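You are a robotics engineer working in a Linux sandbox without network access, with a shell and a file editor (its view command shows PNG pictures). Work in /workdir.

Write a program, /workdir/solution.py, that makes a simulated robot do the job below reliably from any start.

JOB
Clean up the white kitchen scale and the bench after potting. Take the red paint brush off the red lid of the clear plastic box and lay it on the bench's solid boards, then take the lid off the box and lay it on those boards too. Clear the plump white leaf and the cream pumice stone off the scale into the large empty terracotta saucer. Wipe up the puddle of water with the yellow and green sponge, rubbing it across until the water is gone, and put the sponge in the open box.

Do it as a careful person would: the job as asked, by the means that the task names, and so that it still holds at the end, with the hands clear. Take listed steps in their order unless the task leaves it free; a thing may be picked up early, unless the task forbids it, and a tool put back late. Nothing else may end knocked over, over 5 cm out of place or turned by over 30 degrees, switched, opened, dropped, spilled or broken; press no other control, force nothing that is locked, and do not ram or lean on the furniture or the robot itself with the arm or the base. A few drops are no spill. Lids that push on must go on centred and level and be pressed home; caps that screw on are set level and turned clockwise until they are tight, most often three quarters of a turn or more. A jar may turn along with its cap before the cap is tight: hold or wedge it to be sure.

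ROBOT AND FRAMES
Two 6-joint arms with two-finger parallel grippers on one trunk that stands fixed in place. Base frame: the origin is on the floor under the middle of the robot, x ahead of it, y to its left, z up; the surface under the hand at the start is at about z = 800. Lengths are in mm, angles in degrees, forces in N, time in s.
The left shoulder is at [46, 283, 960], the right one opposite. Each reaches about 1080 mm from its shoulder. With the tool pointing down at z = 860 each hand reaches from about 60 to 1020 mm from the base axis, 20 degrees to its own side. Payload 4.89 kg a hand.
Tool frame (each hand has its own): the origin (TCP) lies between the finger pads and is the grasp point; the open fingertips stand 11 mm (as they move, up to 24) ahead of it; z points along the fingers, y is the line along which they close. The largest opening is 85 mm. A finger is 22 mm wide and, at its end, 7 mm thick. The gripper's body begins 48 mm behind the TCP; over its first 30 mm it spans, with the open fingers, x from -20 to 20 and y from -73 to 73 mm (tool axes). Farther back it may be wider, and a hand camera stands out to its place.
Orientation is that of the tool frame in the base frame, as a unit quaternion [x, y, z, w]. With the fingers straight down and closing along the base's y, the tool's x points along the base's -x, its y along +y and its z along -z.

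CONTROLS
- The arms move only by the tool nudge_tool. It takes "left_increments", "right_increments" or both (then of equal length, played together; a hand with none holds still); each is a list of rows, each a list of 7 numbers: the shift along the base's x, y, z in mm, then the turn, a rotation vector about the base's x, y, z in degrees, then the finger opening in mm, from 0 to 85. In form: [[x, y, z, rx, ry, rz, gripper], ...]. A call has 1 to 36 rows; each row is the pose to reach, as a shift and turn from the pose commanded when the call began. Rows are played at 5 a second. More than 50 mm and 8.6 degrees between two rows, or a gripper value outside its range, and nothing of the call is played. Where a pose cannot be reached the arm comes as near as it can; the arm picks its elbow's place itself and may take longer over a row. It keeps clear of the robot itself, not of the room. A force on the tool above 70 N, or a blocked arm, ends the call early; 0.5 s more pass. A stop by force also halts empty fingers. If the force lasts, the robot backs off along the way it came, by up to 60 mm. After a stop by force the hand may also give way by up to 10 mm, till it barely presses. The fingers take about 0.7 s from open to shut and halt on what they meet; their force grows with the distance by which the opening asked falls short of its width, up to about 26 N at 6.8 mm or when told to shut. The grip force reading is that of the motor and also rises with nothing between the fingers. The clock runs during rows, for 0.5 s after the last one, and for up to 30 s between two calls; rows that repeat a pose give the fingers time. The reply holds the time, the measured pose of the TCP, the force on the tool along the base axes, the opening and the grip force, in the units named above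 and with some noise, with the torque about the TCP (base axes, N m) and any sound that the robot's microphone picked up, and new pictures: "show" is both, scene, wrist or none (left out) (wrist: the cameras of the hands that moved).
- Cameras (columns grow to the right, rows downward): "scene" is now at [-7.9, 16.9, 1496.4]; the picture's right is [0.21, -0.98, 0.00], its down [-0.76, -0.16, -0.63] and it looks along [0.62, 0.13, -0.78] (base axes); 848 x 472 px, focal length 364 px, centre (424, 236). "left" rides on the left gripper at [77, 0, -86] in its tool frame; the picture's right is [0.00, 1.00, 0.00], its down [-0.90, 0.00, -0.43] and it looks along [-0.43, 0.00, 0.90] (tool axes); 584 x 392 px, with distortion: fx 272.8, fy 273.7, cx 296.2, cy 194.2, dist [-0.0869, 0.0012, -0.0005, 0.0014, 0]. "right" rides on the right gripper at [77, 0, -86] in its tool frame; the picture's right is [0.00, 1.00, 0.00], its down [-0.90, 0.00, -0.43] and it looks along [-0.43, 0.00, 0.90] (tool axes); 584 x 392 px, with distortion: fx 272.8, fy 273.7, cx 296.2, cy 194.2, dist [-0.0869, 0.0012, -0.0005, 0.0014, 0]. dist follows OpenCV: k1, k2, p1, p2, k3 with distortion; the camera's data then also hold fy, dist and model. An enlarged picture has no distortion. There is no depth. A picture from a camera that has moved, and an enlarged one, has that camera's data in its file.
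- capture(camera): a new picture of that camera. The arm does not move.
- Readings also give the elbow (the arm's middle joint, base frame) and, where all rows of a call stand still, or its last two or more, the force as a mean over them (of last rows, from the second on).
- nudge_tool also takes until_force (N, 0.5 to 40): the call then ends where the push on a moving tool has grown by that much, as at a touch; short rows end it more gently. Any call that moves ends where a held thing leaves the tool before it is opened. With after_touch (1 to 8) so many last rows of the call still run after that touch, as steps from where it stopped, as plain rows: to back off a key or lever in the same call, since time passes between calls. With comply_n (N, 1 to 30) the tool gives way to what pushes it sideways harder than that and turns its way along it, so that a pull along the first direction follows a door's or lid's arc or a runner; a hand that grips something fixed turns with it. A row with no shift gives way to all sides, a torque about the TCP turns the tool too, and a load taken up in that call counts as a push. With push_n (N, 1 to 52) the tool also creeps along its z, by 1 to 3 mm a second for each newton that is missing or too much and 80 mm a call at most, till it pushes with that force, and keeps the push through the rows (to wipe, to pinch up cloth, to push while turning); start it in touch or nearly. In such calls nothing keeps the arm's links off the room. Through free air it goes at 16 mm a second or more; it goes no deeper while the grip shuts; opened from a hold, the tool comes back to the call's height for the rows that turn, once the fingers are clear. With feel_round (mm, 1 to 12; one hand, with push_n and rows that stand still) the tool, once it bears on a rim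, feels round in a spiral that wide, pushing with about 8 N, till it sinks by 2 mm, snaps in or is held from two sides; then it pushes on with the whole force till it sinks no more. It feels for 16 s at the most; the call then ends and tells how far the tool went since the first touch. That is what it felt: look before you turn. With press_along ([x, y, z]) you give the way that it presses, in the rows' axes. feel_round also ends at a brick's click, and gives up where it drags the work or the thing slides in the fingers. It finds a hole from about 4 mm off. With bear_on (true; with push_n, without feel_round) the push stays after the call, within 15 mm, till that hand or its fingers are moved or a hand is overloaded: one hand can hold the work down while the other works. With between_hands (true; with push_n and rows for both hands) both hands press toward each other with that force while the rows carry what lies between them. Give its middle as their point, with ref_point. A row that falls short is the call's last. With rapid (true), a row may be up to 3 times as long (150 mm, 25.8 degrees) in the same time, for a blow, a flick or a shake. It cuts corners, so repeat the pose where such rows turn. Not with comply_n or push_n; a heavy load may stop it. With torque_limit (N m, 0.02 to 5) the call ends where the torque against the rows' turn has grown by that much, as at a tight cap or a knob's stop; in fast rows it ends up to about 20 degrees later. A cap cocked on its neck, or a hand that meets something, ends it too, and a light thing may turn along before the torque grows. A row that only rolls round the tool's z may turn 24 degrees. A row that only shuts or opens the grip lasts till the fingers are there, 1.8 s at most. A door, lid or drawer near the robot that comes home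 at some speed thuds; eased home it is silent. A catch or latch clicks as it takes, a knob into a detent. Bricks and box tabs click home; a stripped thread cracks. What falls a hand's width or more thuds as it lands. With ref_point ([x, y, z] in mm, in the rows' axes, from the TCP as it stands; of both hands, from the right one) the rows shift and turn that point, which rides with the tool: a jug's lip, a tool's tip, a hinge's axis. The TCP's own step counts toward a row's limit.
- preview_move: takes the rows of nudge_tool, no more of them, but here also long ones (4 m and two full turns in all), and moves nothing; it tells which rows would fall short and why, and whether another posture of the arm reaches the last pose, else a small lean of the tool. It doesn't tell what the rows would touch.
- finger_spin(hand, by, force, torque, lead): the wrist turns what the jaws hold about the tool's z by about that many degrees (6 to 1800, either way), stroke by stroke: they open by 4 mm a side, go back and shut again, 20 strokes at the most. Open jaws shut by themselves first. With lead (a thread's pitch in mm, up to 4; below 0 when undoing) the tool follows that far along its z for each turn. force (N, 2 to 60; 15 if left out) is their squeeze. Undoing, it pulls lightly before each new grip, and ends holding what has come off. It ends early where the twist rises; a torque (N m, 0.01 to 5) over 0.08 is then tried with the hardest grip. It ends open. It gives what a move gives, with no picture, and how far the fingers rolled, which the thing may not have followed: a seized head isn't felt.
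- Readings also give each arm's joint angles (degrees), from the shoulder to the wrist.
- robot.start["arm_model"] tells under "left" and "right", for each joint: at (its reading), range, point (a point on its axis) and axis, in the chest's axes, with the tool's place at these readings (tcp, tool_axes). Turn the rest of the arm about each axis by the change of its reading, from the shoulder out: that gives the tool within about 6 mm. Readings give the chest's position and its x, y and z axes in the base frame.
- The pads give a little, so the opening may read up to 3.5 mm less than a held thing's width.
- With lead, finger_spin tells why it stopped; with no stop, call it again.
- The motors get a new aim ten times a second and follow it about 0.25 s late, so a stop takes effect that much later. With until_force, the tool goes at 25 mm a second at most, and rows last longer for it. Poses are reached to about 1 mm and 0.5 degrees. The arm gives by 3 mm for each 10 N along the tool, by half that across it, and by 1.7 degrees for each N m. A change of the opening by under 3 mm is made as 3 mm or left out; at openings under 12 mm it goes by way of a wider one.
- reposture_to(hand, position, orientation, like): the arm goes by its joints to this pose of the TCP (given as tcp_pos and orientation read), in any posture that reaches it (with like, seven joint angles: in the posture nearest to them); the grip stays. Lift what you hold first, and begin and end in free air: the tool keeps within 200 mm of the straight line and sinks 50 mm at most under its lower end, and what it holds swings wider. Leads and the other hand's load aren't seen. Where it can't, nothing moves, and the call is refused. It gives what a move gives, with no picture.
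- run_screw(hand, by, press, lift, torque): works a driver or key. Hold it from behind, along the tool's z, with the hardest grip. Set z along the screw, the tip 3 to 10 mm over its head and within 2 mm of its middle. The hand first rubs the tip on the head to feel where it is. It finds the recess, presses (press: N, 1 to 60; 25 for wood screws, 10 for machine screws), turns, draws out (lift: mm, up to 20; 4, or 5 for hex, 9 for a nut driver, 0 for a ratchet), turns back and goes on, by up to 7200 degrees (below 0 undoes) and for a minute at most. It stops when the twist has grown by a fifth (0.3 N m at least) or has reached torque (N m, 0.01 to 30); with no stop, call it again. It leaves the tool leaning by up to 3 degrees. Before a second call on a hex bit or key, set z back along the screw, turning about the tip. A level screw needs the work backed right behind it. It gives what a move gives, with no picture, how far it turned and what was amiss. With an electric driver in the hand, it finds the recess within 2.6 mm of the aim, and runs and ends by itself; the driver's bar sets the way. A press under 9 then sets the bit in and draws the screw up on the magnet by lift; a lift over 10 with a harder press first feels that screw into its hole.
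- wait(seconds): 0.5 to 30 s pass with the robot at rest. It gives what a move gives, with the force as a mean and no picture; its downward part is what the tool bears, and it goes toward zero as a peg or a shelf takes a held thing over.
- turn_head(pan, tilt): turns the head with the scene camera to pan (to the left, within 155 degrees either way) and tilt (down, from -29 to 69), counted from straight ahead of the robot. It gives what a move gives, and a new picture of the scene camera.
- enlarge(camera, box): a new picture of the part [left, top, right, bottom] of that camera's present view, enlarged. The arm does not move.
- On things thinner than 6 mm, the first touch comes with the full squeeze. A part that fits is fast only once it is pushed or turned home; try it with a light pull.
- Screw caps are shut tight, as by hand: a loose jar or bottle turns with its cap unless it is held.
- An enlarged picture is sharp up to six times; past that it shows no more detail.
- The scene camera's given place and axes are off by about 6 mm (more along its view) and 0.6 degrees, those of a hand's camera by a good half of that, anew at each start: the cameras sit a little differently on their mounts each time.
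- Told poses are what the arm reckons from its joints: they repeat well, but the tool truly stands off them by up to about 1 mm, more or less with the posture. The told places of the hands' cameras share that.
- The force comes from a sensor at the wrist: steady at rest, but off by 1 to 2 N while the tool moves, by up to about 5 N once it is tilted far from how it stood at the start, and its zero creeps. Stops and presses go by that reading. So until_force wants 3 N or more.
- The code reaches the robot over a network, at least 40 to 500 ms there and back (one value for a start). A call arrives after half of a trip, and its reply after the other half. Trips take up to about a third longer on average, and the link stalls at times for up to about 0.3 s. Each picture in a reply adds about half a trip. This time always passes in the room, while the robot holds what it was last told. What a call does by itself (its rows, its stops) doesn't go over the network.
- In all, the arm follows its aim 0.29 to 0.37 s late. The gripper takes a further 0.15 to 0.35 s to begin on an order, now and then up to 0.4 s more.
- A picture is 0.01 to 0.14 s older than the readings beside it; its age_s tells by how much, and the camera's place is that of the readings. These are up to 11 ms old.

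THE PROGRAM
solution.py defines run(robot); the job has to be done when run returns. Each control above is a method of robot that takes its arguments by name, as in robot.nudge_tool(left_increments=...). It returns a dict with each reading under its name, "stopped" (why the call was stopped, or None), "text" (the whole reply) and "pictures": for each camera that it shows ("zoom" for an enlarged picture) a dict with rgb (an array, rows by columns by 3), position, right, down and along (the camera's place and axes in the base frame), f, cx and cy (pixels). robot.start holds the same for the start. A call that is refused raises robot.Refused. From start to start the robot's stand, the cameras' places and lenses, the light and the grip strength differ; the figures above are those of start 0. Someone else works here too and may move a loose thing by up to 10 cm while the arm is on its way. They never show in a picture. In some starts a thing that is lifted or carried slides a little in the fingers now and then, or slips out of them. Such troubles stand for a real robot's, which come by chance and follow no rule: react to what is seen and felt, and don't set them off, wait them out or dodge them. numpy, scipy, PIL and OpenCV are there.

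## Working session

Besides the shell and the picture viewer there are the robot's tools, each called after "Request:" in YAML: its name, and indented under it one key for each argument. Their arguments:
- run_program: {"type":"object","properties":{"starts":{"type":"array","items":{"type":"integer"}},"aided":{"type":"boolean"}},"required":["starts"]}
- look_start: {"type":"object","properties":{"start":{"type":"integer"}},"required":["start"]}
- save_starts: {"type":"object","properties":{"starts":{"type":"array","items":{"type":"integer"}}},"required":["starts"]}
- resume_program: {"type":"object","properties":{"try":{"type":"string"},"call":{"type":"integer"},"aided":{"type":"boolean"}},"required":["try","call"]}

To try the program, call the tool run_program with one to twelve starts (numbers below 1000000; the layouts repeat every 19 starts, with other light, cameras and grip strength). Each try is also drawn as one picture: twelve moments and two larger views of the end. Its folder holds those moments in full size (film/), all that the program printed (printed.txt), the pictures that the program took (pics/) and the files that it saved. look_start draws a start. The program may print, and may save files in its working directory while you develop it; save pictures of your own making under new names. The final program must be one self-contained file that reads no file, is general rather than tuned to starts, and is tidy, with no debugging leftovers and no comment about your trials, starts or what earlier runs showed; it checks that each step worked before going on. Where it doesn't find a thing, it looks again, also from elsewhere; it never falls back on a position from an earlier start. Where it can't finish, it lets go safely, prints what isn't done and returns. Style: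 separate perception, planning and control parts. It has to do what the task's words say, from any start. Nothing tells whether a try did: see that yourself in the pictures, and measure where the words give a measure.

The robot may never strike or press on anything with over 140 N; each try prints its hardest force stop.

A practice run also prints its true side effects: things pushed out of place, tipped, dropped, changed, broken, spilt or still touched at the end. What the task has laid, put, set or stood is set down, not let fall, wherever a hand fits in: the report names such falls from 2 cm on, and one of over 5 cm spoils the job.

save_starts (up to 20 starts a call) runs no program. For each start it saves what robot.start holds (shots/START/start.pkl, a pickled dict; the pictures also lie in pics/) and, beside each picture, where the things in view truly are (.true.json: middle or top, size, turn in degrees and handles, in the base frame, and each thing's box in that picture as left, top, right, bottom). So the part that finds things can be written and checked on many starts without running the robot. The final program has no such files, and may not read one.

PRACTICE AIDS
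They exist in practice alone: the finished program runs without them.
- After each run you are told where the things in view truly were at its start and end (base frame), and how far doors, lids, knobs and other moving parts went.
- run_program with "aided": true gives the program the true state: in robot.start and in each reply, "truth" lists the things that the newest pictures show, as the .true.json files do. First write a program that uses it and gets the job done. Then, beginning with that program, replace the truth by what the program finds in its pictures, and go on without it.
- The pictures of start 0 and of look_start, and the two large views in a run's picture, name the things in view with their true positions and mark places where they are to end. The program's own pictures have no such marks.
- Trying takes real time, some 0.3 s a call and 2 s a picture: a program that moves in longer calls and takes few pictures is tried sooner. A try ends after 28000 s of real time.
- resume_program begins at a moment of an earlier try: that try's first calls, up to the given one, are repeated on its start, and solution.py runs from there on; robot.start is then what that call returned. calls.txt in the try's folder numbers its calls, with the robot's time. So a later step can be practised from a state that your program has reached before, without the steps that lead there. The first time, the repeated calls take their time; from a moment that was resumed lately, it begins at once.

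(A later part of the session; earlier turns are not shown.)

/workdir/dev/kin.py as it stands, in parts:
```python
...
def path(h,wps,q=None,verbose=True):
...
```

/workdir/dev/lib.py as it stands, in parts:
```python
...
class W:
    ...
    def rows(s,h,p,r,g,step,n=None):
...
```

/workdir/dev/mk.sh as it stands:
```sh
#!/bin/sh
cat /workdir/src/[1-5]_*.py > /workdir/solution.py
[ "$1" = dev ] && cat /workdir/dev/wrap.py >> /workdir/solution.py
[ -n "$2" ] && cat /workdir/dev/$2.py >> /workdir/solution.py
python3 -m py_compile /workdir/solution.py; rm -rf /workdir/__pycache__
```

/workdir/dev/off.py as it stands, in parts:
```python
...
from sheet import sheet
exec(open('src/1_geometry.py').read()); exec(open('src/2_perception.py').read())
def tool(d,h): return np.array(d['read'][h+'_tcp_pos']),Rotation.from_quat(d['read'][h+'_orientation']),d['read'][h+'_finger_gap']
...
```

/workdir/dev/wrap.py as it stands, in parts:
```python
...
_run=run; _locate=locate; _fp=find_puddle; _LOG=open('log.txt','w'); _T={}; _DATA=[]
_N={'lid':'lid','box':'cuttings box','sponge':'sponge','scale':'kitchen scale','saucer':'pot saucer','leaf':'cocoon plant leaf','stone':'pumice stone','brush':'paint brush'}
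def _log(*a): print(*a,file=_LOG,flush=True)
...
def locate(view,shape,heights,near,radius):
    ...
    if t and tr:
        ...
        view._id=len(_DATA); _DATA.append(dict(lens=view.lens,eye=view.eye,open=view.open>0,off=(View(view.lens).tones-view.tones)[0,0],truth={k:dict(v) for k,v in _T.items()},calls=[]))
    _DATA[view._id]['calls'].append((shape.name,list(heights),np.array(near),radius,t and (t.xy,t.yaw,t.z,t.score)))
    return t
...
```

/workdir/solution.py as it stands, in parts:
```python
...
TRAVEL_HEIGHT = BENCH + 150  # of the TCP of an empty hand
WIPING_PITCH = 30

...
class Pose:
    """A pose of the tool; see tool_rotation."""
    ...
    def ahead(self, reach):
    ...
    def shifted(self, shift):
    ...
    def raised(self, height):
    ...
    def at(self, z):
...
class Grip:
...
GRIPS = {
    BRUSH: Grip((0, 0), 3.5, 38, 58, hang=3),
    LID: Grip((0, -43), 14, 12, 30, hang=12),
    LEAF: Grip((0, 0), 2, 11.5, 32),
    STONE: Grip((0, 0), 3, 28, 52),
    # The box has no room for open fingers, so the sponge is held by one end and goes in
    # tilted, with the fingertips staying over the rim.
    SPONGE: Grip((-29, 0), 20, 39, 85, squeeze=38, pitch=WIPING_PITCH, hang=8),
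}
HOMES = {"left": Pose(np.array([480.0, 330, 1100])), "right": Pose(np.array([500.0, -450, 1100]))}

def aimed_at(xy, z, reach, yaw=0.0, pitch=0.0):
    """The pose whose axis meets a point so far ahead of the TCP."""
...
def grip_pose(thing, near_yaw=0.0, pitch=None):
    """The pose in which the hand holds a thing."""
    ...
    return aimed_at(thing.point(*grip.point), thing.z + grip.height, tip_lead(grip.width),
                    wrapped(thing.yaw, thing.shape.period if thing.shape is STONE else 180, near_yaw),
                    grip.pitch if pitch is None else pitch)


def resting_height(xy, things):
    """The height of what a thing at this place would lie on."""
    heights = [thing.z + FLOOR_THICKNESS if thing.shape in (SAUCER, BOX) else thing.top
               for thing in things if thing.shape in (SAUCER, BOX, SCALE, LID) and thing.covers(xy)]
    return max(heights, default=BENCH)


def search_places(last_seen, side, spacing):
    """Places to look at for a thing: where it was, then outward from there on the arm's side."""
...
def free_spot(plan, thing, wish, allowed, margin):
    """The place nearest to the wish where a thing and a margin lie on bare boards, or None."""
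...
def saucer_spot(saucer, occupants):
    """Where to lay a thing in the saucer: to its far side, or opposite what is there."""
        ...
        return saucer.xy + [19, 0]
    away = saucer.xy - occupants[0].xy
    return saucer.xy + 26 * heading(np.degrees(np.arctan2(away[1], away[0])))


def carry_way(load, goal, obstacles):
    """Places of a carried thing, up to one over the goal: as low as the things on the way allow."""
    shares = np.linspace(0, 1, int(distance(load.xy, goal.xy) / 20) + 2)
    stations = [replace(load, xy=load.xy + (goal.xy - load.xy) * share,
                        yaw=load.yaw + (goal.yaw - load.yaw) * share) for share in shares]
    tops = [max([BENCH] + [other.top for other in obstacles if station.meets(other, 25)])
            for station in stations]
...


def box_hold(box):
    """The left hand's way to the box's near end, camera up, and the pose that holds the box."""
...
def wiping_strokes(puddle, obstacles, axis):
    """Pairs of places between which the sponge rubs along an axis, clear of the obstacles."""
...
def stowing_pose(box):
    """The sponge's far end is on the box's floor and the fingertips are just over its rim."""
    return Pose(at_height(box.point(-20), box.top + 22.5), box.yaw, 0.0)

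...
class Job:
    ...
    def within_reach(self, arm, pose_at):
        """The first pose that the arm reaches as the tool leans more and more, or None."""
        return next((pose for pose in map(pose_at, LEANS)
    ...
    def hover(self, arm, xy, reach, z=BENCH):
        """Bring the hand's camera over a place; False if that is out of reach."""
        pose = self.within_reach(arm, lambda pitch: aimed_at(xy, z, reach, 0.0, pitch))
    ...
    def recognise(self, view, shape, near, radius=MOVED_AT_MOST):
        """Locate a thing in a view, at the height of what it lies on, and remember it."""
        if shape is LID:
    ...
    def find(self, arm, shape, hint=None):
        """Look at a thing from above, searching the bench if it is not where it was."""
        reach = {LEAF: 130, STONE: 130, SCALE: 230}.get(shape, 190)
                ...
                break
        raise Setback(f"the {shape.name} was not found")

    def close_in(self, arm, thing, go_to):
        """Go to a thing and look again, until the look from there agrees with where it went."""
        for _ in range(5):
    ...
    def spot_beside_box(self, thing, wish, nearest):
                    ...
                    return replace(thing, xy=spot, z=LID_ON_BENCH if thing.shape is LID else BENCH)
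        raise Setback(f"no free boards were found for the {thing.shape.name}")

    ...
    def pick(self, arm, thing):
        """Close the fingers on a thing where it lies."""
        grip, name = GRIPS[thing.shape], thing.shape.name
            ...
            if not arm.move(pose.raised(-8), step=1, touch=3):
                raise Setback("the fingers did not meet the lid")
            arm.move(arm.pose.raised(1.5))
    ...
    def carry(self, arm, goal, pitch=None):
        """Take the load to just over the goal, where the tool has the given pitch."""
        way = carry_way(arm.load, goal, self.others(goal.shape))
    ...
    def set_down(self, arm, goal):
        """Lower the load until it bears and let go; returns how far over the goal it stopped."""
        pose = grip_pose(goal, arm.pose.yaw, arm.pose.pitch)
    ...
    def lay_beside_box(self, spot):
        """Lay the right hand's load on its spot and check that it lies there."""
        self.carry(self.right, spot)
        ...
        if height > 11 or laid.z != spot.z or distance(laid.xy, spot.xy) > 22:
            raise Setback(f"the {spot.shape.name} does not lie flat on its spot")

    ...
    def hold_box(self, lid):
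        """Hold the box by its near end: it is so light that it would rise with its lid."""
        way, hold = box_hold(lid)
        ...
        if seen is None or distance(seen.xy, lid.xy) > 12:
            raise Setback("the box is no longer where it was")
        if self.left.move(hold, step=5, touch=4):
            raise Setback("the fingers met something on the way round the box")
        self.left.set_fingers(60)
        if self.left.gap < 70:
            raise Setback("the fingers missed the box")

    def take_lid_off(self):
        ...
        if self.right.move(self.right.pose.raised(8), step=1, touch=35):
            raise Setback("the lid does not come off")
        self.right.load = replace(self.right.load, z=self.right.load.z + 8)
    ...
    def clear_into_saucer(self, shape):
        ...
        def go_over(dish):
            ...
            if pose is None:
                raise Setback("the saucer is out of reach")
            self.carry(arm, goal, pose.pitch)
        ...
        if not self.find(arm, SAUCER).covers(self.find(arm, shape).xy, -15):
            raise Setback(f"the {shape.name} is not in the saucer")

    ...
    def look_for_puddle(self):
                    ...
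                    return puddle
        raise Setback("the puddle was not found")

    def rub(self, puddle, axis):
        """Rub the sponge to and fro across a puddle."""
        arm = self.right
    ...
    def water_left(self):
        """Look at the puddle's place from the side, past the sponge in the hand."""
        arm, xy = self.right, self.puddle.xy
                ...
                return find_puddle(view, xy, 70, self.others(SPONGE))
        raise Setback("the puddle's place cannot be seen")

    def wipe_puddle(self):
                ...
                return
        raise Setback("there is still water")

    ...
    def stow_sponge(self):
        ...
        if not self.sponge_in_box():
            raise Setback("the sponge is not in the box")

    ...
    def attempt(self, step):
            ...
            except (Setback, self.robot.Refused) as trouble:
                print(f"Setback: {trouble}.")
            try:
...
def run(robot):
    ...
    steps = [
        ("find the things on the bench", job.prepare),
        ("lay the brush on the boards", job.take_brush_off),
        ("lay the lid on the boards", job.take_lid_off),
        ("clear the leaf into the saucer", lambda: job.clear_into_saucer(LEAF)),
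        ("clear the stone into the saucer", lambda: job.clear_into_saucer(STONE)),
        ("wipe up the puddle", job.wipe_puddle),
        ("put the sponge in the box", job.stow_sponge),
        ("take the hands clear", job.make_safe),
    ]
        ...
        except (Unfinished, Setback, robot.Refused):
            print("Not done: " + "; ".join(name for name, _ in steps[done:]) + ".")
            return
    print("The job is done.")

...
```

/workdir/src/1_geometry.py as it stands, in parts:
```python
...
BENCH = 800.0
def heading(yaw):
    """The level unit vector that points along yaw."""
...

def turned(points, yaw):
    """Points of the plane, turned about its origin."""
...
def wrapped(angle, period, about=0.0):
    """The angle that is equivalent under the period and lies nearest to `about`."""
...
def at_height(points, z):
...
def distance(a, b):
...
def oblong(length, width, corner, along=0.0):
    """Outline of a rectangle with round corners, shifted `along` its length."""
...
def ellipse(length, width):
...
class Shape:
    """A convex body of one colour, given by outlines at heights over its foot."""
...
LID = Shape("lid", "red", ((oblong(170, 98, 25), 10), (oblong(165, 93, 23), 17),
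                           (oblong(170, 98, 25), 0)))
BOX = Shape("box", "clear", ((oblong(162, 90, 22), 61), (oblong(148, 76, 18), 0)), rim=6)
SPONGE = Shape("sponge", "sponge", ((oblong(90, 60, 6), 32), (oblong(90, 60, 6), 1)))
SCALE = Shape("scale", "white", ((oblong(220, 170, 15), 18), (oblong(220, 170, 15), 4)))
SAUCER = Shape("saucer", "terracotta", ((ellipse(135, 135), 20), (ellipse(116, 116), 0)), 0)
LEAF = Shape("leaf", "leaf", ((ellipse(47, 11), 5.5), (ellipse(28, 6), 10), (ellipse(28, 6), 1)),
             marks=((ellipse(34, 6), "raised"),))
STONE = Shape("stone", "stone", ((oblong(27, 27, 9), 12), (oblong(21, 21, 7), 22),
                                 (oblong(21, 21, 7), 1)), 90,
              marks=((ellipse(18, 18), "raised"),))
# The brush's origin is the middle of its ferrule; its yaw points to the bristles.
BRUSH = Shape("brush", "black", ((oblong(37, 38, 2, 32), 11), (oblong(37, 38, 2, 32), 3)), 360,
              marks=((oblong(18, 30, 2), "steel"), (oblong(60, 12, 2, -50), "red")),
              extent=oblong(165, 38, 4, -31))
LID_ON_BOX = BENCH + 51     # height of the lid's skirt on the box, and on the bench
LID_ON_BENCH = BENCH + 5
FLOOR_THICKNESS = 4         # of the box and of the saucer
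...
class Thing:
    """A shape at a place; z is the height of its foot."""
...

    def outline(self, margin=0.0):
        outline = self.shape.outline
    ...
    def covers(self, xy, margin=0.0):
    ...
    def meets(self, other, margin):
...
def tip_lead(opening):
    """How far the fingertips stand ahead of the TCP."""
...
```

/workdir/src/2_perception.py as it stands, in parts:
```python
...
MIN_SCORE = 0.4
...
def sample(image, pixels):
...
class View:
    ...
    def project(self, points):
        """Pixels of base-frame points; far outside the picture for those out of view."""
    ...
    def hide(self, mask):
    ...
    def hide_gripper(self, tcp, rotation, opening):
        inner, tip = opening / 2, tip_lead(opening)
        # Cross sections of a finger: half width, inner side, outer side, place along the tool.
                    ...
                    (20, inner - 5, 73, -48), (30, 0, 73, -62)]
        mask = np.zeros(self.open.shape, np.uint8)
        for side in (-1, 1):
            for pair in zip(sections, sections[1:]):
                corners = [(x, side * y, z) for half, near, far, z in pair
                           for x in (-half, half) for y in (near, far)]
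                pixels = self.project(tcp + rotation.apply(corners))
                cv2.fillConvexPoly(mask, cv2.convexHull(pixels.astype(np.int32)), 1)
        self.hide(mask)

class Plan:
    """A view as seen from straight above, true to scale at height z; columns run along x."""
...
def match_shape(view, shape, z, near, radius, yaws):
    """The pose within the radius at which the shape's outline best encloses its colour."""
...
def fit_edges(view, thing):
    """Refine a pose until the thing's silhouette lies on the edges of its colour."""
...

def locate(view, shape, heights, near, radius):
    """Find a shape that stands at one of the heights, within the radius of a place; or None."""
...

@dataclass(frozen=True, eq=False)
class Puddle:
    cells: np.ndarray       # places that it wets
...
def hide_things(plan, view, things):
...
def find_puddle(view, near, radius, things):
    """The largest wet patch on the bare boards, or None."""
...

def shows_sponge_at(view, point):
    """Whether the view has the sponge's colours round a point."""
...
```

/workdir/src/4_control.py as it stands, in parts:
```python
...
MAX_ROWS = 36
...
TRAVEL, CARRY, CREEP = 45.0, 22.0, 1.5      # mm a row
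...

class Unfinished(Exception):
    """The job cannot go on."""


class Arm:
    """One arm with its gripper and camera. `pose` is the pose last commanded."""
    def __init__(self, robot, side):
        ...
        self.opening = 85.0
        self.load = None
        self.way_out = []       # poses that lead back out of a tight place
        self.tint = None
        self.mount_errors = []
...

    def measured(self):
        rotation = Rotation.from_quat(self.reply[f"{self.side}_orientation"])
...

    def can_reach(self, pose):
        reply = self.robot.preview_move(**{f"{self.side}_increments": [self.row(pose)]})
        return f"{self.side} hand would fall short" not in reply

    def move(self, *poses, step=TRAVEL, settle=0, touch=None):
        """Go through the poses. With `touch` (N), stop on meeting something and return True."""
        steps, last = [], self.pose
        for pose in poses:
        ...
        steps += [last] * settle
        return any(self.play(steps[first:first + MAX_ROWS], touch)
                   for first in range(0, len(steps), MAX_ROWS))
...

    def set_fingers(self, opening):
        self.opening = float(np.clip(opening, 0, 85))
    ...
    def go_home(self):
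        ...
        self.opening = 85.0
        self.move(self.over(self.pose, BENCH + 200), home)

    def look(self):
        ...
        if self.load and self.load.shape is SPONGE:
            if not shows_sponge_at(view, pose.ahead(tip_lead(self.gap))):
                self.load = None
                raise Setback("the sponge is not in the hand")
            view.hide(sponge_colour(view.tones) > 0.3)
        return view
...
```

View /workdir/viz/a.png

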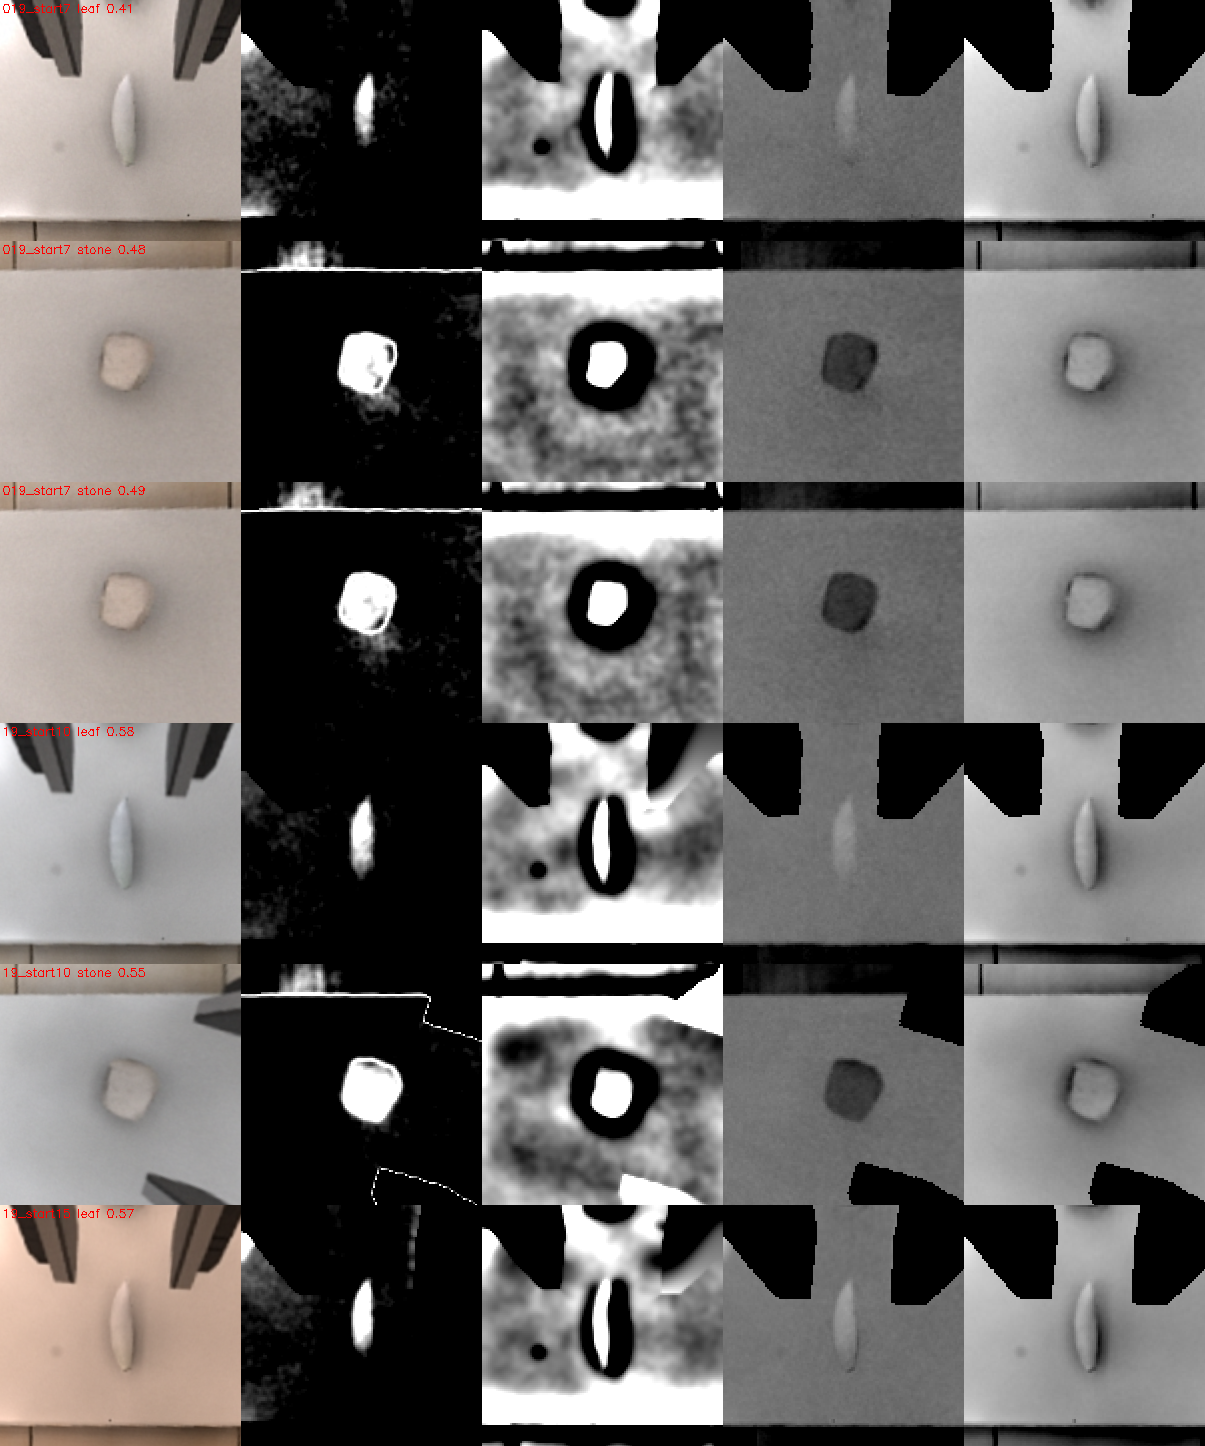

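```bash
cd /workdir && cp -r src src_v1 && cat > dev/sub.py <<'EOF'
def sub(f,a,b):
    f='/workdir/src/'+{1:'1_geometry',2:'2_perception',3:'3_planning',4:'4_control',5:'5_job'}[f]+'.py'
    s=open(f).read(); assert s.count(a)==1,(f,a,s.count(a)); open(f,'w').write(s.replace(a,b))
EOF
python3 - <<'EOF'
import sys; sys.path.insert(0,'dev')
from sub import sub
# ---- geometry
sub(1,'''def turned(points, yaw):''','''def bearing(vector):
    return float(np.degrees(np.arctan2(vector[1], vector[0])))


def turned(points, yaw):''')
sub(1,'''SCALE = Shape(''','''STANDING_SPONGES = tuple(
    Shape("standing sponge", "sponge", ((oblong(length, 32, 6), height), (oblong(length, 32, 6), 1)))
    for length, height in ((90, 60), (60, 90)))
SCALE = Shape(''')
sub(1,'''STONE = Shape("stone", "stone", ((oblong(27, 27, 9), 12), (oblong(21, 21, 7), 22),
                                 (oblong(21, 21, 7), 1)), 90,
              marks=((ellipse(18, 18), "raised"),))''','''STONE = Shape("stone", "stone", ((ellipse(29, 29), 12), (ellipse(22, 22), 22), (ellipse(22, 22), 1)),
              0, marks=((ellipse(18, 18), "raised"),))''')
sub(1,'''    def outline(self, margin=0.0):''','''    def moved(self, shift):
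        return replace(self, xy=self.xy + shift)

    def outline(self, margin=0.0):''')
open('src/1_geometry.py','a').write('''def finger_sections(opening):
    """Corners of cross sections from the fingertips to the gripper's body, in the tool's axes."""
    inner, tip = opening / 2, tip_lead(opening)
    sections = [(11, inner, inner + 9, tip), (13, inner, inner + 19, tip - 36),
                (20, inner - 5, 73, -48), (30, 0, 73, -62)]
    return np.array([[[(x, side * y, z) for x in (-half, half) for y in (near, far)]
                      for half, near, far, z in sections] for side in (-1, 1)])


''')
# ---- perception
s=open('src/2_perception.py').read()
a=s.index('        inner, tip = opening / 2, tip_lead(opening)'); b=s.index('        self.hide(mask)')
s=s[:a]+'''        mask = np.zeros(self.open.shape, np.uint8)
        for finger in finger_sections(opening):
            for pair in zip(finger, finger[1:]):
                pixels = self.project(tcp + rotation.apply(np.vstack(pair)))
                cv2.fillConvexPoly(mask, cv2.convexHull(pixels.astype(np.int32)), 1)
'''+s[b:]
s=s[:s.index('def shows_sponge_at')]
open('src/2_perception.py','w').write(s)
# ---- planning
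sub(3,'WIPING_PITCH = 30','WIPING_PITCH = 40')
sub(3,'SPONGE: Grip((-29, 0), 20, 39, 85, squeeze=38, pitch=WIPING_PITCH, hang=8),','SPONGE: Grip((-25, 0), 12, 41, 85, squeeze=40, pitch=WIPING_PITCH, hang=6),')
sub(3,'''                    wrapped(thing.yaw, thing.shape.period if thing.shape is STONE else 180, near_yaw),
                    grip.pitch if pitch is None else pitch)
''','''                    wrapped(thing.yaw, 180, near_yaw), grip.pitch if pitch is None else pitch)


def has_room(pose, opening, obstacles):
    """Whether the gripper stays clear of the obstacles in a pose."""
    sections = finger_sections(opening)
    edges = np.linspace(sections[:, :-1], sections[:, 1:], 5).reshape(-1, 3)
    points = pose.position + pose.rotation.apply(edges)
    return not any(other.covers(point[:2], 2) for other in obstacles
                   for point in points[points[:, 2] < other.top])


def ready_to_grip(thing, obstacles):
    """The thing with the yaw at which the hand can take it, or None if it is hemmed in."""
    period = thing.shape.period
    for yaw in [wrapped(thing.yaw, period, -10)] if period else [0, -45, 45, -90]:
        trial = replace(thing, yaw=yaw)
        if (not any(trial.meets(other, -3) for other in obstacles)
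                and has_room(grip_pose(trial, -10), GRIPS[thing.shape].opening, obstacles)):
            return trial
    return None


def freeing_shift(thing, obstacles):
    """A short slide after which the hand has room to take a thing, or None."""
    for length in range(10, 130, 10):
        ways = [way for way in heading(np.arange(0, 360, 20)).T
                if ready_to_grip(thing.moved(length * way), obstacles)]
        if ways:
            middle = max(ways, key=lambda way: np.sum(np.dot(ways, way)))
            return next(shift for shift in np.outer(length + np.array([25, 12, 0]), middle)
                        if ready_to_grip(thing.moved(shift), obstacles))
    return None


def toppling_shift(thing, obstacles):
    """A push that lays a standing sponge flat, toward the side that has more room."""
    return max((55 * heading(thing.yaw + turn) for turn in (-90, 90)),
               key=lambda shift: min(distance(thing.xy + shift, other.xy) for other in obstacles))
''')
sub(3,'''def resting_height(xy, things):
    """The height of what a thing at this place would lie on."""
    heights = [thing.z + FLOOR_THICKNESS if thing.shape in (SAUCER, BOX) else thing.top
               for thing in things if thing.shape in (SAUCER, BOX, SCALE, LID) and thing.covers(xy)]
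    return max(heights, default=BENCH)
''','''def supports(xy, things):
    return [thing for thing in things if thing.shape in (SAUCER, BOX, SCALE, LID) and thing.covers(xy)]


def resting_height(shape, xy, things):
    """The height at which a shape would lie at a place."""
    under = supports(xy, things)
    if shape is LID:
        return LID_ON_BOX if under else LID_ON_BENCH
    return max((thing.z + FLOOR_THICKNESS if thing.shape in (SAUCER, BOX) else thing.top
                for thing in under), default=BENCH)
''')
sub(3,'''    away = saucer.xy - occupants[0].xy
    return saucer.xy + 26 * heading(np.degrees(np.arctan2(away[1], away[0])))''','''    return saucer.xy + 26 * heading(bearing(saucer.xy - occupants[0].xy))''')
sub(3,'''    stations = [replace(load, xy=load.xy + (goal.xy - load.xy) * share,
                        yaw=load.yaw + (goal.yaw - load.yaw) * share) for share in shares]
''','''    stations = [load] + [replace(load.moved((goal.xy - load.xy) * share), yaw=goal.yaw)
                         for share in shares[1:]]
''')
sub(3,'box.point(-20), box.top + 22.5)','box.point(-8), box.top + 22.5)')
sub(3,'''HOMES = {''','''EASY_HOLD = np.array([650.0, -200])     # a place where the left hand reaches a box with ease
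HOMES = {''')
# ---- control
sub(4,'''        self.load = None
        self.way_out''','''        self.load = None
        self.slipped = False    # whether the load has left the fingers
        self.way_out''')
sub(4,'''    def measured(self):''','''    def holds(self, width):
        return abs(self.gap - width) < 7 and self.reply[f"{self.side}_gripper_force"] > 1

    def measured(self):''')
sub(4,'''    def can_reach(self, pose):
        reply = self.robot.preview_move(**{f"{self.side}_increments": [self.row(pose)]})
        return f"{self.side} hand would fall short" not in reply

    def move(self, *poses, step=TRAVEL, settle=0, touch=None):
        """Go through the poses. With `touch` (N), stop on meeting something and return True."""
''','''    def rows(self, poses):
        return {f"{self.side}_increments": [self.row(pose) for pose in poses]}

    def can_reach(self, *poses):
        return f"{self.side} hand would fall short" not in self.robot.preview_move(**self.rows(poses))

    def move(self, *poses, step=TRAVEL, settle=0, **force):
        """Go through the poses. With until_force, stop on meeting something and return True."""
''')
s=open('src/4_control.py').read()
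a=s.index('        return any(self.play('); b=s.index('    def set_fingers')
s=s[:a]+'''        return any(self.play(steps[first:first + MAX_ROWS], force)
                   for first in range(0, len(steps), MAX_ROWS))

    def play(self, steps, force):
        self.reply = self.robot.nudge_tool(**self.rows(steps), **force)
        self.pose, self.rotation = steps[-1], steps[-1].rotation
        stopped = self.reply["stopped"]
        pose, rotation = self.measured()
        short = distance(pose.position, self.pose.position) > 8
        if stopped or short or "push_n" in force:
            self.pose, self.rotation = pose, rotation
        if stopped and "left the tool" in stopped:
            self.slipped = True
            raise Setback(f"what the {self.side} hand held has slipped out")
        if (stopped or short) and not force:
            raise Setback(f"{self.side} hand: {stopped or 'it did not get there'}")
        return bool(stopped)

'''+s[b:]
a=s.index('            if not shows_sponge_at'); b=s.index('            view.hide(sponge_colour')
s=s[:a]+s[b:]
s=s.replace('''        self.move(self.over(self.pose, BENCH + 200), home)
''','''        self.move(self.over(self.pose, BENCH + 200), home, settle=1)
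        self.pose, self.rotation = self.measured()
''')
open('src/4_control.py','w').write(s)
EOF
cat > src/5_job.py <<'EOF'
# ======================================================================================
# The job
# ======================================================================================

ATTEMPTS = 6
MOVED_AT_MOST = 130         # how far from its last place a thing is looked for in one view
LEANS = (0, 12, 24, 36)     # pitches that stretch the reach
TOUCH = 3.0                 # N


class Job:
    def __init__(self, robot):
        self.robot = robot
        self.left, self.right = Arm(robot, "left"), Arm(robot, "right")
        self.things = {}        # shape -> where it was last seen or left
        self.puddle = None
        self.box_opened = False
        self.wiping_begun = False

    # ---- Looking ---------------------------------------------------------------------

    def others(self, shape):
        return [thing for key, thing in self.things.items() if key is not shape]

    def obstacles(self, shape):
        """The things that stand beside a thing and may be in the hand's way."""
        thing, others = self.things[shape], self.others(shape)
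        under = supports(thing.xy, others)
        return [other for other in others if other not in under and other.top > thing.z + 3]

    def remember(self, shape, thing):
        self.things[shape] = thing
        if shape is LID and not self.box_opened:
            self.things[BOX] = Thing(BOX, thing.xy, thing.yaw, BENCH)

    def recognise(self, view, shape, near, radius=MOVED_AT_MOST):
        """Locate a thing in a view, at the height of what it lies on, and remember it."""
        def height(xy):
            if shape is LID and not self.box_opened:
                return LID_ON_BOX
            if shape in (SCALE, SAUCER, BOX):
                return BENCH
            return resting_height(shape, xy, self.others(shape))

        thing = locate(view, shape, height(near), near, radius)
        if thing and height(thing.xy) != thing.z:
            thing = locate(view, shape, height(thing.xy), thing.xy, 50)
        if shape is SPONGE and not (thing and thing.score > 0.65):
            ways = [thing] + [locate(view, way, BENCH, near, radius) for way in STANDING_SPONGES]
            thing = max(filter(None, ways), key=lambda way: way.score, default=None)
        if thing:
            self.remember(shape, thing)
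        return thing

    def survey(self, shapes):
        """Take rough places from the head's camera, turning it until all the shapes are seen."""
        for arm in (self.left, self.right):
            if not arm.load:
                arm.go_home()
        for pan in (0, -25, 25):
            view, middle = head_view(self.robot, pan), 720 * heading(pan)
            shapes = [shape for shape in shapes if not self.recognise(view, shape, middle, 450)]
            if self.puddle is None:
                self.puddle = find_puddle(view, middle, 450, self.things.values())
            if not shapes:
                return True
        return False

    def within_reach(self, arm, pose_at):
        """The first pose that the arm reaches as the tool leans more and more, or None."""
        return next((pose for pose in map(pose_at, LEANS)
                     if arm.can_reach(pose.shifted([12, 0, 12]))), None)

    def hover(self, arm, xy, reach):
        """Bring the hand's camera over a place; False if that is out of reach."""
        pose = self.within_reach(arm, lambda pitch: aimed_at(xy, BENCH, reach, 0.0, pitch))
        if pose:
            if not arm.load:
                arm.opening = 85.0
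            arm.travel(pose.at(max(pose.position[2], BENCH + 125)))
        return pose is not None

    def find(self, arm, shape, hint=None):
        """Look at a thing from above, searching the bench if it is not where it was."""
        reach = {LEAF: 130, STONE: 130, SCALE: 230}.get(shape, 190)
        for _ in range(2):
            last = self.things[shape].xy if shape in self.things else hint
            for place in search_places(last, arm.side, 0.9 * reach):
                if not self.hover(arm, place, reach):
                    continue
                thing = self.recognise(arm.look(), shape, place)
                if thing and distance(thing.xy, place) > 40 and self.hover(arm, thing.xy, reach):
                    thing = self.recognise(arm.look(), shape, thing.xy, 50)
                if thing:
                    return thing
            if shape not in (LID, SPONGE, SCALE, SAUCER) or not self.survey([shape]):
                break
        raise Setback(f"the {shape.name} was not found")

    def close_in(self, arm, thing, go_to):
        """Go to a thing and look again, until the look from there agrees with where it went."""
        shape = thing.shape
        for _ in range(5):
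            go_to(thing)
            seen = self.recognise(arm.look(), shape, thing.xy)
            if seen is None:
                thing = self.find(arm, shape)
                continue
            yaw = wrapped(seen.yaw, shape.period, thing.yaw) if shape.period else thing.yaw
            if seen.shape is shape and distance(seen.xy, thing.xy) < 8 and abs(yaw - thing.yaw) < 8:
                return replace(seen, yaw=yaw)
            thing = seen
        raise Setback(f"the {shape.name} is seen at another place each time")

    def spot_beside_box(self, thing, wish):
        """A thing's place on bare boards, about `wish` to the right of the box."""
        box = self.things[BOX]
        for extra in (0, 150):
            middle = box.xy + [0, -wish - extra]
            if self.hover(self.right, middle, 290):
                view = self.right.look()
                plan = Plan(view, middle, 330, BENCH, 3)
                hide_things(plan, view, self.others(thing.shape))
                offsets = plan.xy - box.xy
                allowed = (offsets[..., 1] < 20 - wish) & (np.abs(offsets[..., 0]) < 150)
                beside = box.xy + [10, -wish] + thing.xy - thing.outline().mean(axis=0)
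                spot = free_spot(plan, thing, beside, allowed, 18)
                if spot is not None:
                    return replace(thing, xy=spot, z=resting_height(thing.shape, spot, []))
        raise Setback(f"no free boards were found for the {thing.shape.name}")

    # ---- Handling --------------------------------------------------------------------

    def slide(self, arm, shape, shift):
        """Press the shut fingers lightly on a thing and slide it; returns where it then is."""
        thing, yaw = self.things[shape], bearing(shift)
        width = np.ptp(thing.shape.outline, axis=0).min()
        spot = thing.xy + max(8, width / 4) * heading(yaw)
        pose = aimed_at(spot, thing.z + 2, tip_lead(0), wrapped(yaw, 180))
        arm.opening = 0.0
        arm.travel(pose.at(max(thing.top, BENCH + 70) + 45))
        if arm.move(pose, step=4, until_force=TOUCH):
            arm.move(arm.pose.shifted([*shift, 0]), step=5, push_n=4)
        arm.move(arm.pose.raised(50), step=10)
        return self.find(arm, shape)

    def free(self, arm, shape):
        """Give the hand room at a thing that is hemmed in, leans on another or stands on edge."""
        thing = self.things[shape]
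        for _ in range(4):
            obstacles = self.obstacles(shape)
            if thing.shape is not shape:
                shift = toppling_shift(thing, obstacles)
            elif ready := ready_to_grip(thing, obstacles):
                return ready
            else:
                shift = freeing_shift(thing, obstacles)
            if shift is None:
                break
            thing = self.slide(arm, shape, shift)
        raise Setback(f"the hand has no room at the {shape.name}")

    def pick(self, arm, shape):
        """Close the fingers on a thing where it lies."""
        grip = GRIPS[shape]

        def go_over(seen):
            arm.opening = grip.opening
            arm.travel(grip_pose(seen, -10).raised(50))

        thing = self.close_in(arm, self.free(arm, shape), go_over)
        pose = grip_pose(thing, arm.pose.yaw)
        arm.move(pose.raised(45), step=10, settle=1)
        if shape is LID:
            # One finger comes down on the lid's sunken middle, the other outside its rim.
            arm.move(pose.raised(14), step=5, until_force=TOUCH)
            if not arm.move(pose.raised(-8), step=1, until_force=TOUCH):
                raise Setback("the fingers did not meet the lid")
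            arm.move(arm.pose.raised(1.5))
        elif arm.move(pose, step=5, until_force=4) and arm.pose.position[2] > pose.position[2] + 5:
            raise Setback(f"the fingers met something on the way to the {shape.name}")
        arm.set_fingers(grip.squeeze)
        arm.load = thing
        self.check_load(arm)

    def check_load(self, arm):
        if not arm.holds(GRIPS[arm.load.shape].width):
            raise Setback(f"the fingers do not hold the {arm.load.shape.name} properly")

    def carry(self, arm, goal, pitch=None):
        """Take the load to just over the goal, where the tool has the given pitch."""
        goal = replace(goal, yaw=wrapped(goal.yaw, goal.shape.period or 180, arm.load.yaw))
        way = carry_way(arm.load, goal, self.others(goal.shape))
        pitches = np.linspace(arm.pose.pitch, arm.pose.pitch if pitch is None else pitch, len(way))
        poses = [arm.pose]
        for load, lean in zip(way, pitches):
            poses.append(grip_pose(load, arm.pose.yaw + load.yaw - arm.load.yaw, lean))
        arm.move(poses[1], step=8)
        arm.move(*poses[2:], step=CARRY, settle=2)
        arm.load = way[-1]
        self.check_load(arm)

    def set_down(self, arm, goal):
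        """Lower the load until it bears and let go; returns how far over the goal it stopped."""
        pose = grip_pose(goal, arm.pose.yaw, arm.pose.pitch)
        arm.move(pose.at(min(arm.pose.position[2], pose.position[2] + 20)), step=10)
        arm.move(pose.raised(-8), step=CREEP, until_force=TOUCH)
        height = arm.pose.position[2] - pose.position[2]
        self.things[goal.shape] = goal
        self.let_go(arm)
        return height

    def let_go(self, arm):
        arm.load = None
        arm.set_fingers(arm.gap + 14 if arm.opening < 20 else 70)
        arm.move(arm.pose.raised(50), step=10)

    def make_safe(self):
        """Set down what is held, note where that was or where it slipped, and park both hands."""
        for arm in (self.right, self.left):
            tips = arm.pose.ahead(tip_lead(arm.gap))
            if arm.load:
                self.things[arm.load.shape] = replace(arm.load, xy=tips[:2])
            if arm.load and not arm.slipped:
                box = self.things.get(BOX)
                floor = box.top if box and box.covers(tips[:2], 10) else BENCH + 2
                arm.move(arm.pose.raised(min(0, floor - tips[2])), step=3, until_force=TOUCH)
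                self.let_go(arm)
            elif not arm.way_out and arm.pose.position[2] < BENCH + 120:
                arm.move(arm.pose.raised(40), step=10)
            arm.load, arm.slipped = None, False
            arm.go_home()

    # ---- Steps -----------------------------------------------------------------------

    def prepare(self):
        self.survey([LID, SPONGE, SCALE, SAUCER])
        self.find(self.left, SCALE)
        self.left.go_home()

    def make_way_for_left_hand(self):
        self.right.travel(Pose(at_height(self.things[BOX].xy + [0, -200], BENCH + 200)))

    def lay_beside_box(self, spot):
        """Lay the right hand's load on its spot and check that it lies there."""
        self.carry(self.right, spot)
        height = self.set_down(self.right, spot)
        if self.left.way_out:
            self.make_way_for_left_hand()
            self.left.go_home()
        laid = self.find(self.right, spot.shape)
        if height > 11 or distance(laid.xy, spot.xy) > 22:
            raise Setback(f"the {spot.shape.name} does not lie flat on its spot")

    def take_brush_off(self):
        lid = self.find(self.right, LID)
        spot = self.spot_beside_box(self.find(self.right, BRUSH, lid.xy), 300)
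        self.pick(self.right, BRUSH)
        self.lay_beside_box(spot)

    def hold_box(self):
        """Hold the box by its near end: it is so light that it would rise with its lid."""
        lid = self.things[LID]
        way, hold = box_hold(lid)
        self.make_way_for_left_hand()
        if not self.left.can_reach(*way, hold):
            self.slide(self.right, LID, 45 * heading(bearing(EASY_HOLD - lid.xy)))
            raise Setback("the box was out of the left hand's reach")
        self.left.move(*way)
        self.left.way_out = way[::-1]
        self.right.travel(grip_pose(lid).raised(50))
        seen = self.recognise(self.right.look(), LID, lid.xy)
        if seen is None or distance(seen.xy, lid.xy) > 10:
            raise Setback("the box is no longer where it was")
        way, hold = box_hold(seen)
        if self.left.move(way[-1], hold, step=5, until_force=4):
            raise Setback("the fingers met something on the way round the box")
        self.left.set_fingers(60)
        if self.left.gap < 70:
            raise Setback("the fingers missed the box")

    def pull_lid_off(self):
        arm = self.right
        if arm.move(arm.pose.raised(8), step=1, until_force=35):
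            raise Setback("the lid does not come off")
        self.box_opened = True
        arm.move(arm.pose.raised(22), step=8)
        arm.load = replace(arm.load, z=arm.load.z + 30)
        if arm.reply["left_finger_gap"] < 70:
            self.box_opened = False
            raise Setback("the box came up with its lid")

    def take_lid_off(self):
        if self.box_opened:
            self.find(self.right, LID)
            self.free(self.right, LID)
            self.find(self.right, BOX)
        spot = self.spot_beside_box(replace(self.things[LID], yaw=self.things[BOX].yaw), 140)
        self.find(self.right, LID)
        if not self.box_opened:
            self.hold_box()
        self.pick(self.right, LID)
        if not self.box_opened:
            self.pull_lid_off()
        self.lay_beside_box(spot)
        self.find(self.right, BOX)

    def clear_into_saucer(self, shape):
        arm = self.left
        self.right.go_home()
        scale = self.find(arm, SCALE)
        saucer = self.find(arm, SAUCER)
        thing = self.find(arm, shape, scale.point(20))
        if saucer.covers(thing.xy, -15):
            return
        for other in {LEAF, STONE} - set(self.things):
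            self.recognise(arm.look(), other, thing.xy)
        self.pick(arm, shape)

        def goal_in(dish):
            occupants = [other for other in self.others(shape)
                         if other.shape in (LEAF, STONE) and dish.covers(other.xy)]
            return replace(arm.load, xy=saucer_spot(dish, occupants), z=dish.z + FLOOR_THICKNESS,
                           yaw=arm.load.yaw - arm.pose.yaw)

        def go_over(dish):
            goal = goal_in(dish)
            pose = self.within_reach(arm, lambda pitch: grip_pose(goal, 0.0, pitch).raised(50))
            if pose is None:
                raise Setback("the saucer is out of reach")
            self.carry(arm, goal, pose.pitch)

        self.set_down(arm, goal_in(self.close_in(arm, saucer, go_over)))
        if not self.find(arm, SAUCER).covers(self.find(arm, shape).xy, -15):
            raise Setback(f"the {shape.name} is not in the saucer")

    def take_sponge(self):
        if not self.right.load:
            self.find(self.right, SPONGE)
            self.pick(self.right, SPONGE)

    def look_for_puddle(self):
        last = self.puddle.xy if self.puddle else None
        for place in search_places(last, "right", 170):
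            if self.hover(self.right, place, 200):
                puddle = find_puddle(self.right.look(), place, MOVED_AT_MOST, self.things.values())
                if puddle:
                    return puddle
        raise Setback("the puddle was not found")

    def rub(self, puddle, axis):
        """Rub the sponge to and fro across a puddle."""
        arm = self.right
        for ends in wiping_strokes(puddle, self.others(SPONGE), axis):
            start, end = (Thing(SPONGE, place, 0.0, BENCH) for place in ends)
            self.carry(arm, start, WIPING_PITCH)
            arm.move(grip_pose(start).raised(-4), step=2, until_force=3.5)
            z = arm.pose.position[2] - 2
            arm.load = start
            arm.move(grip_pose(start).at(z))
            for place in (end, start) * 2:
                arm.move(grip_pose(place).at(z), step=12)

    def water_left(self):
        """Look at the puddle's place from the side, past the sponge in the hand."""
        arm, xy = self.right, self.puddle.xy
        for aside in (-125, -150):
            self.carry(arm, Thing(SPONGE, xy + [10, aside], 0.0, BENCH))
            arm.load = replace(arm.load, z=max(arm.load.z, BENCH + 65))
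            arm.move(grip_pose(arm.load), grip_pose(arm.load, pitch=12), step=CARRY, settle=2)
            view = arm.look()
            if sample(view.open, view.project(at_height(self.puddle.cells, BENCH))).mean() > 0.97:
                return find_puddle(view, xy, 70, self.others(SPONGE))
        raise Setback("the puddle's place cannot be seen")

    def wipe_puddle(self):
        self.left.go_home()
        if not self.wiping_begun:
            self.puddle = self.look_for_puddle()
        self.take_sponge()
        water = self.puddle
        for axis in (1, 0, 1, 0):
            self.wiping_begun = True
            self.rub(water, axis)
            water = self.water_left()
            if water is None:
                return
        raise Setback("there is still water")

    def sponge_in_box(self):
        sponge = self.find(self.right, SPONGE)
        box = self.recognise(self.right.look(), BOX, self.things[BOX].xy) or self.things[BOX]
        return all(box.covers(corner) for corner in sponge.outline())

    def stow_sponge(self):
        arm = self.right
        if not arm.load and self.sponge_in_box():
            return
        self.take_sponge()

        def go_over(box):
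            arm.travel(stowing_pose(box).shifted([18, 0, 72]))

        box = self.close_in(arm, self.things[BOX], go_over)
        pose = stowing_pose(box)
        arm.move(pose.raised(70), step=10, settle=1)
        arm.move(pose, step=3, until_force=TOUCH)
        if arm.pose.position[2] > pose.position[2] + 8:
            # The sponge hangs steeply: stand its end farther in and draw its top back and down.
            arm.move(arm.pose.raised(6), arm.pose.shifted([*(30 * heading(box.yaw)), 6]), step=5)
            arm.move(arm.pose.raised(-6), pose, step=3, until_force=8)
        self.things[SPONGE] = Thing(SPONGE, box.xy, box.yaw, BENCH + FLOOR_THICKNESS)
        arm.load = None
        arm.set_fingers(58)
        self.let_go(arm)
        if not self.sponge_in_box():
            raise Setback("the sponge is not in the box")

    def attempt(self, step):
        """Try a step until it works, making the hands safe after each setback."""
        for _ in range(ATTEMPTS):
            if self.works(step):
                return True
            self.works(self.make_safe)
        return False

    def works(self, action):
        try:
            action()
        except (Setback, self.robot.Refused) as trouble:
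            print(f"Setback: {trouble}.")
            return False
        return True


def run(robot):
    job = Job(robot)
    steps = [
        ("find the things on the bench", job.prepare),
        ("lay the brush on the boards", job.take_brush_off),
        ("lay the lid on the boards", job.take_lid_off),
        ("clear the leaf into the saucer", lambda: job.clear_into_saucer(LEAF)),
        ("clear the stone into the saucer", lambda: job.clear_into_saucer(STONE)),
        ("wipe up the puddle", job.wipe_puddle),
        ("put the sponge in the box", job.stow_sponge),
        ("take the hands clear", job.make_safe),
    ]
    for done, (_, step) in enumerate(steps):
        if not job.attempt(step):
            print("Not done: " + "; ".join(name for name, _ in steps[done:]) + ".")
            return
    print("The job is done.")
EOF
python3 - <<'EOF'
import sys; sys.path.insert(0,'/workdir/dev')
from sub import sub
sub(4,'''class Unfinished(Exception):
    """The job cannot go on."""


''','')
s=open('/workdir/src/2_perception.py').read()
a=s.index('def locate('); b=s.index('@dataclass(frozen=True, eq=False)\nclass Puddle')
s=s[:a]+'''def locate(view, shape, z, near, radius):
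    """Find a shape that stands at a height, within the radius of a place; or None."""
    rough = match_shape(view, shape, z, near, radius, np.arange(0, max(shape.period, 1), 7.5))
    if rough.score < MIN_SCORE / 2:
        return None
    fine = fit_edges(view, rough)
    score = match_shape(view, shape, z, fine.xy, 1.0, [fine.yaw]).score
    yaw = wrapped(fine.yaw, shape.period) if shape.period else 0.0
    return Thing(shape, fine.xy, yaw, z, score) if score >= MIN_SCORE else None


'''+s[b:]
open('/workdir/src/2_perception.py','w').write(s)
w=open('/workdir/dev/wrap.py').read()
w=w.replace("'sponge':'sponge',","'sponge':'sponge','standing sponge':'sponge',").replace("list(heights)","[heights]")
open('/workdir/dev/wrap.py','w').write(w)
EOF
cd /workdir; dev/mk.sh dev; python3 -m pyflakes solution.py 2>&1 | head
```

```text
python3.13: No module named pyflakes
```

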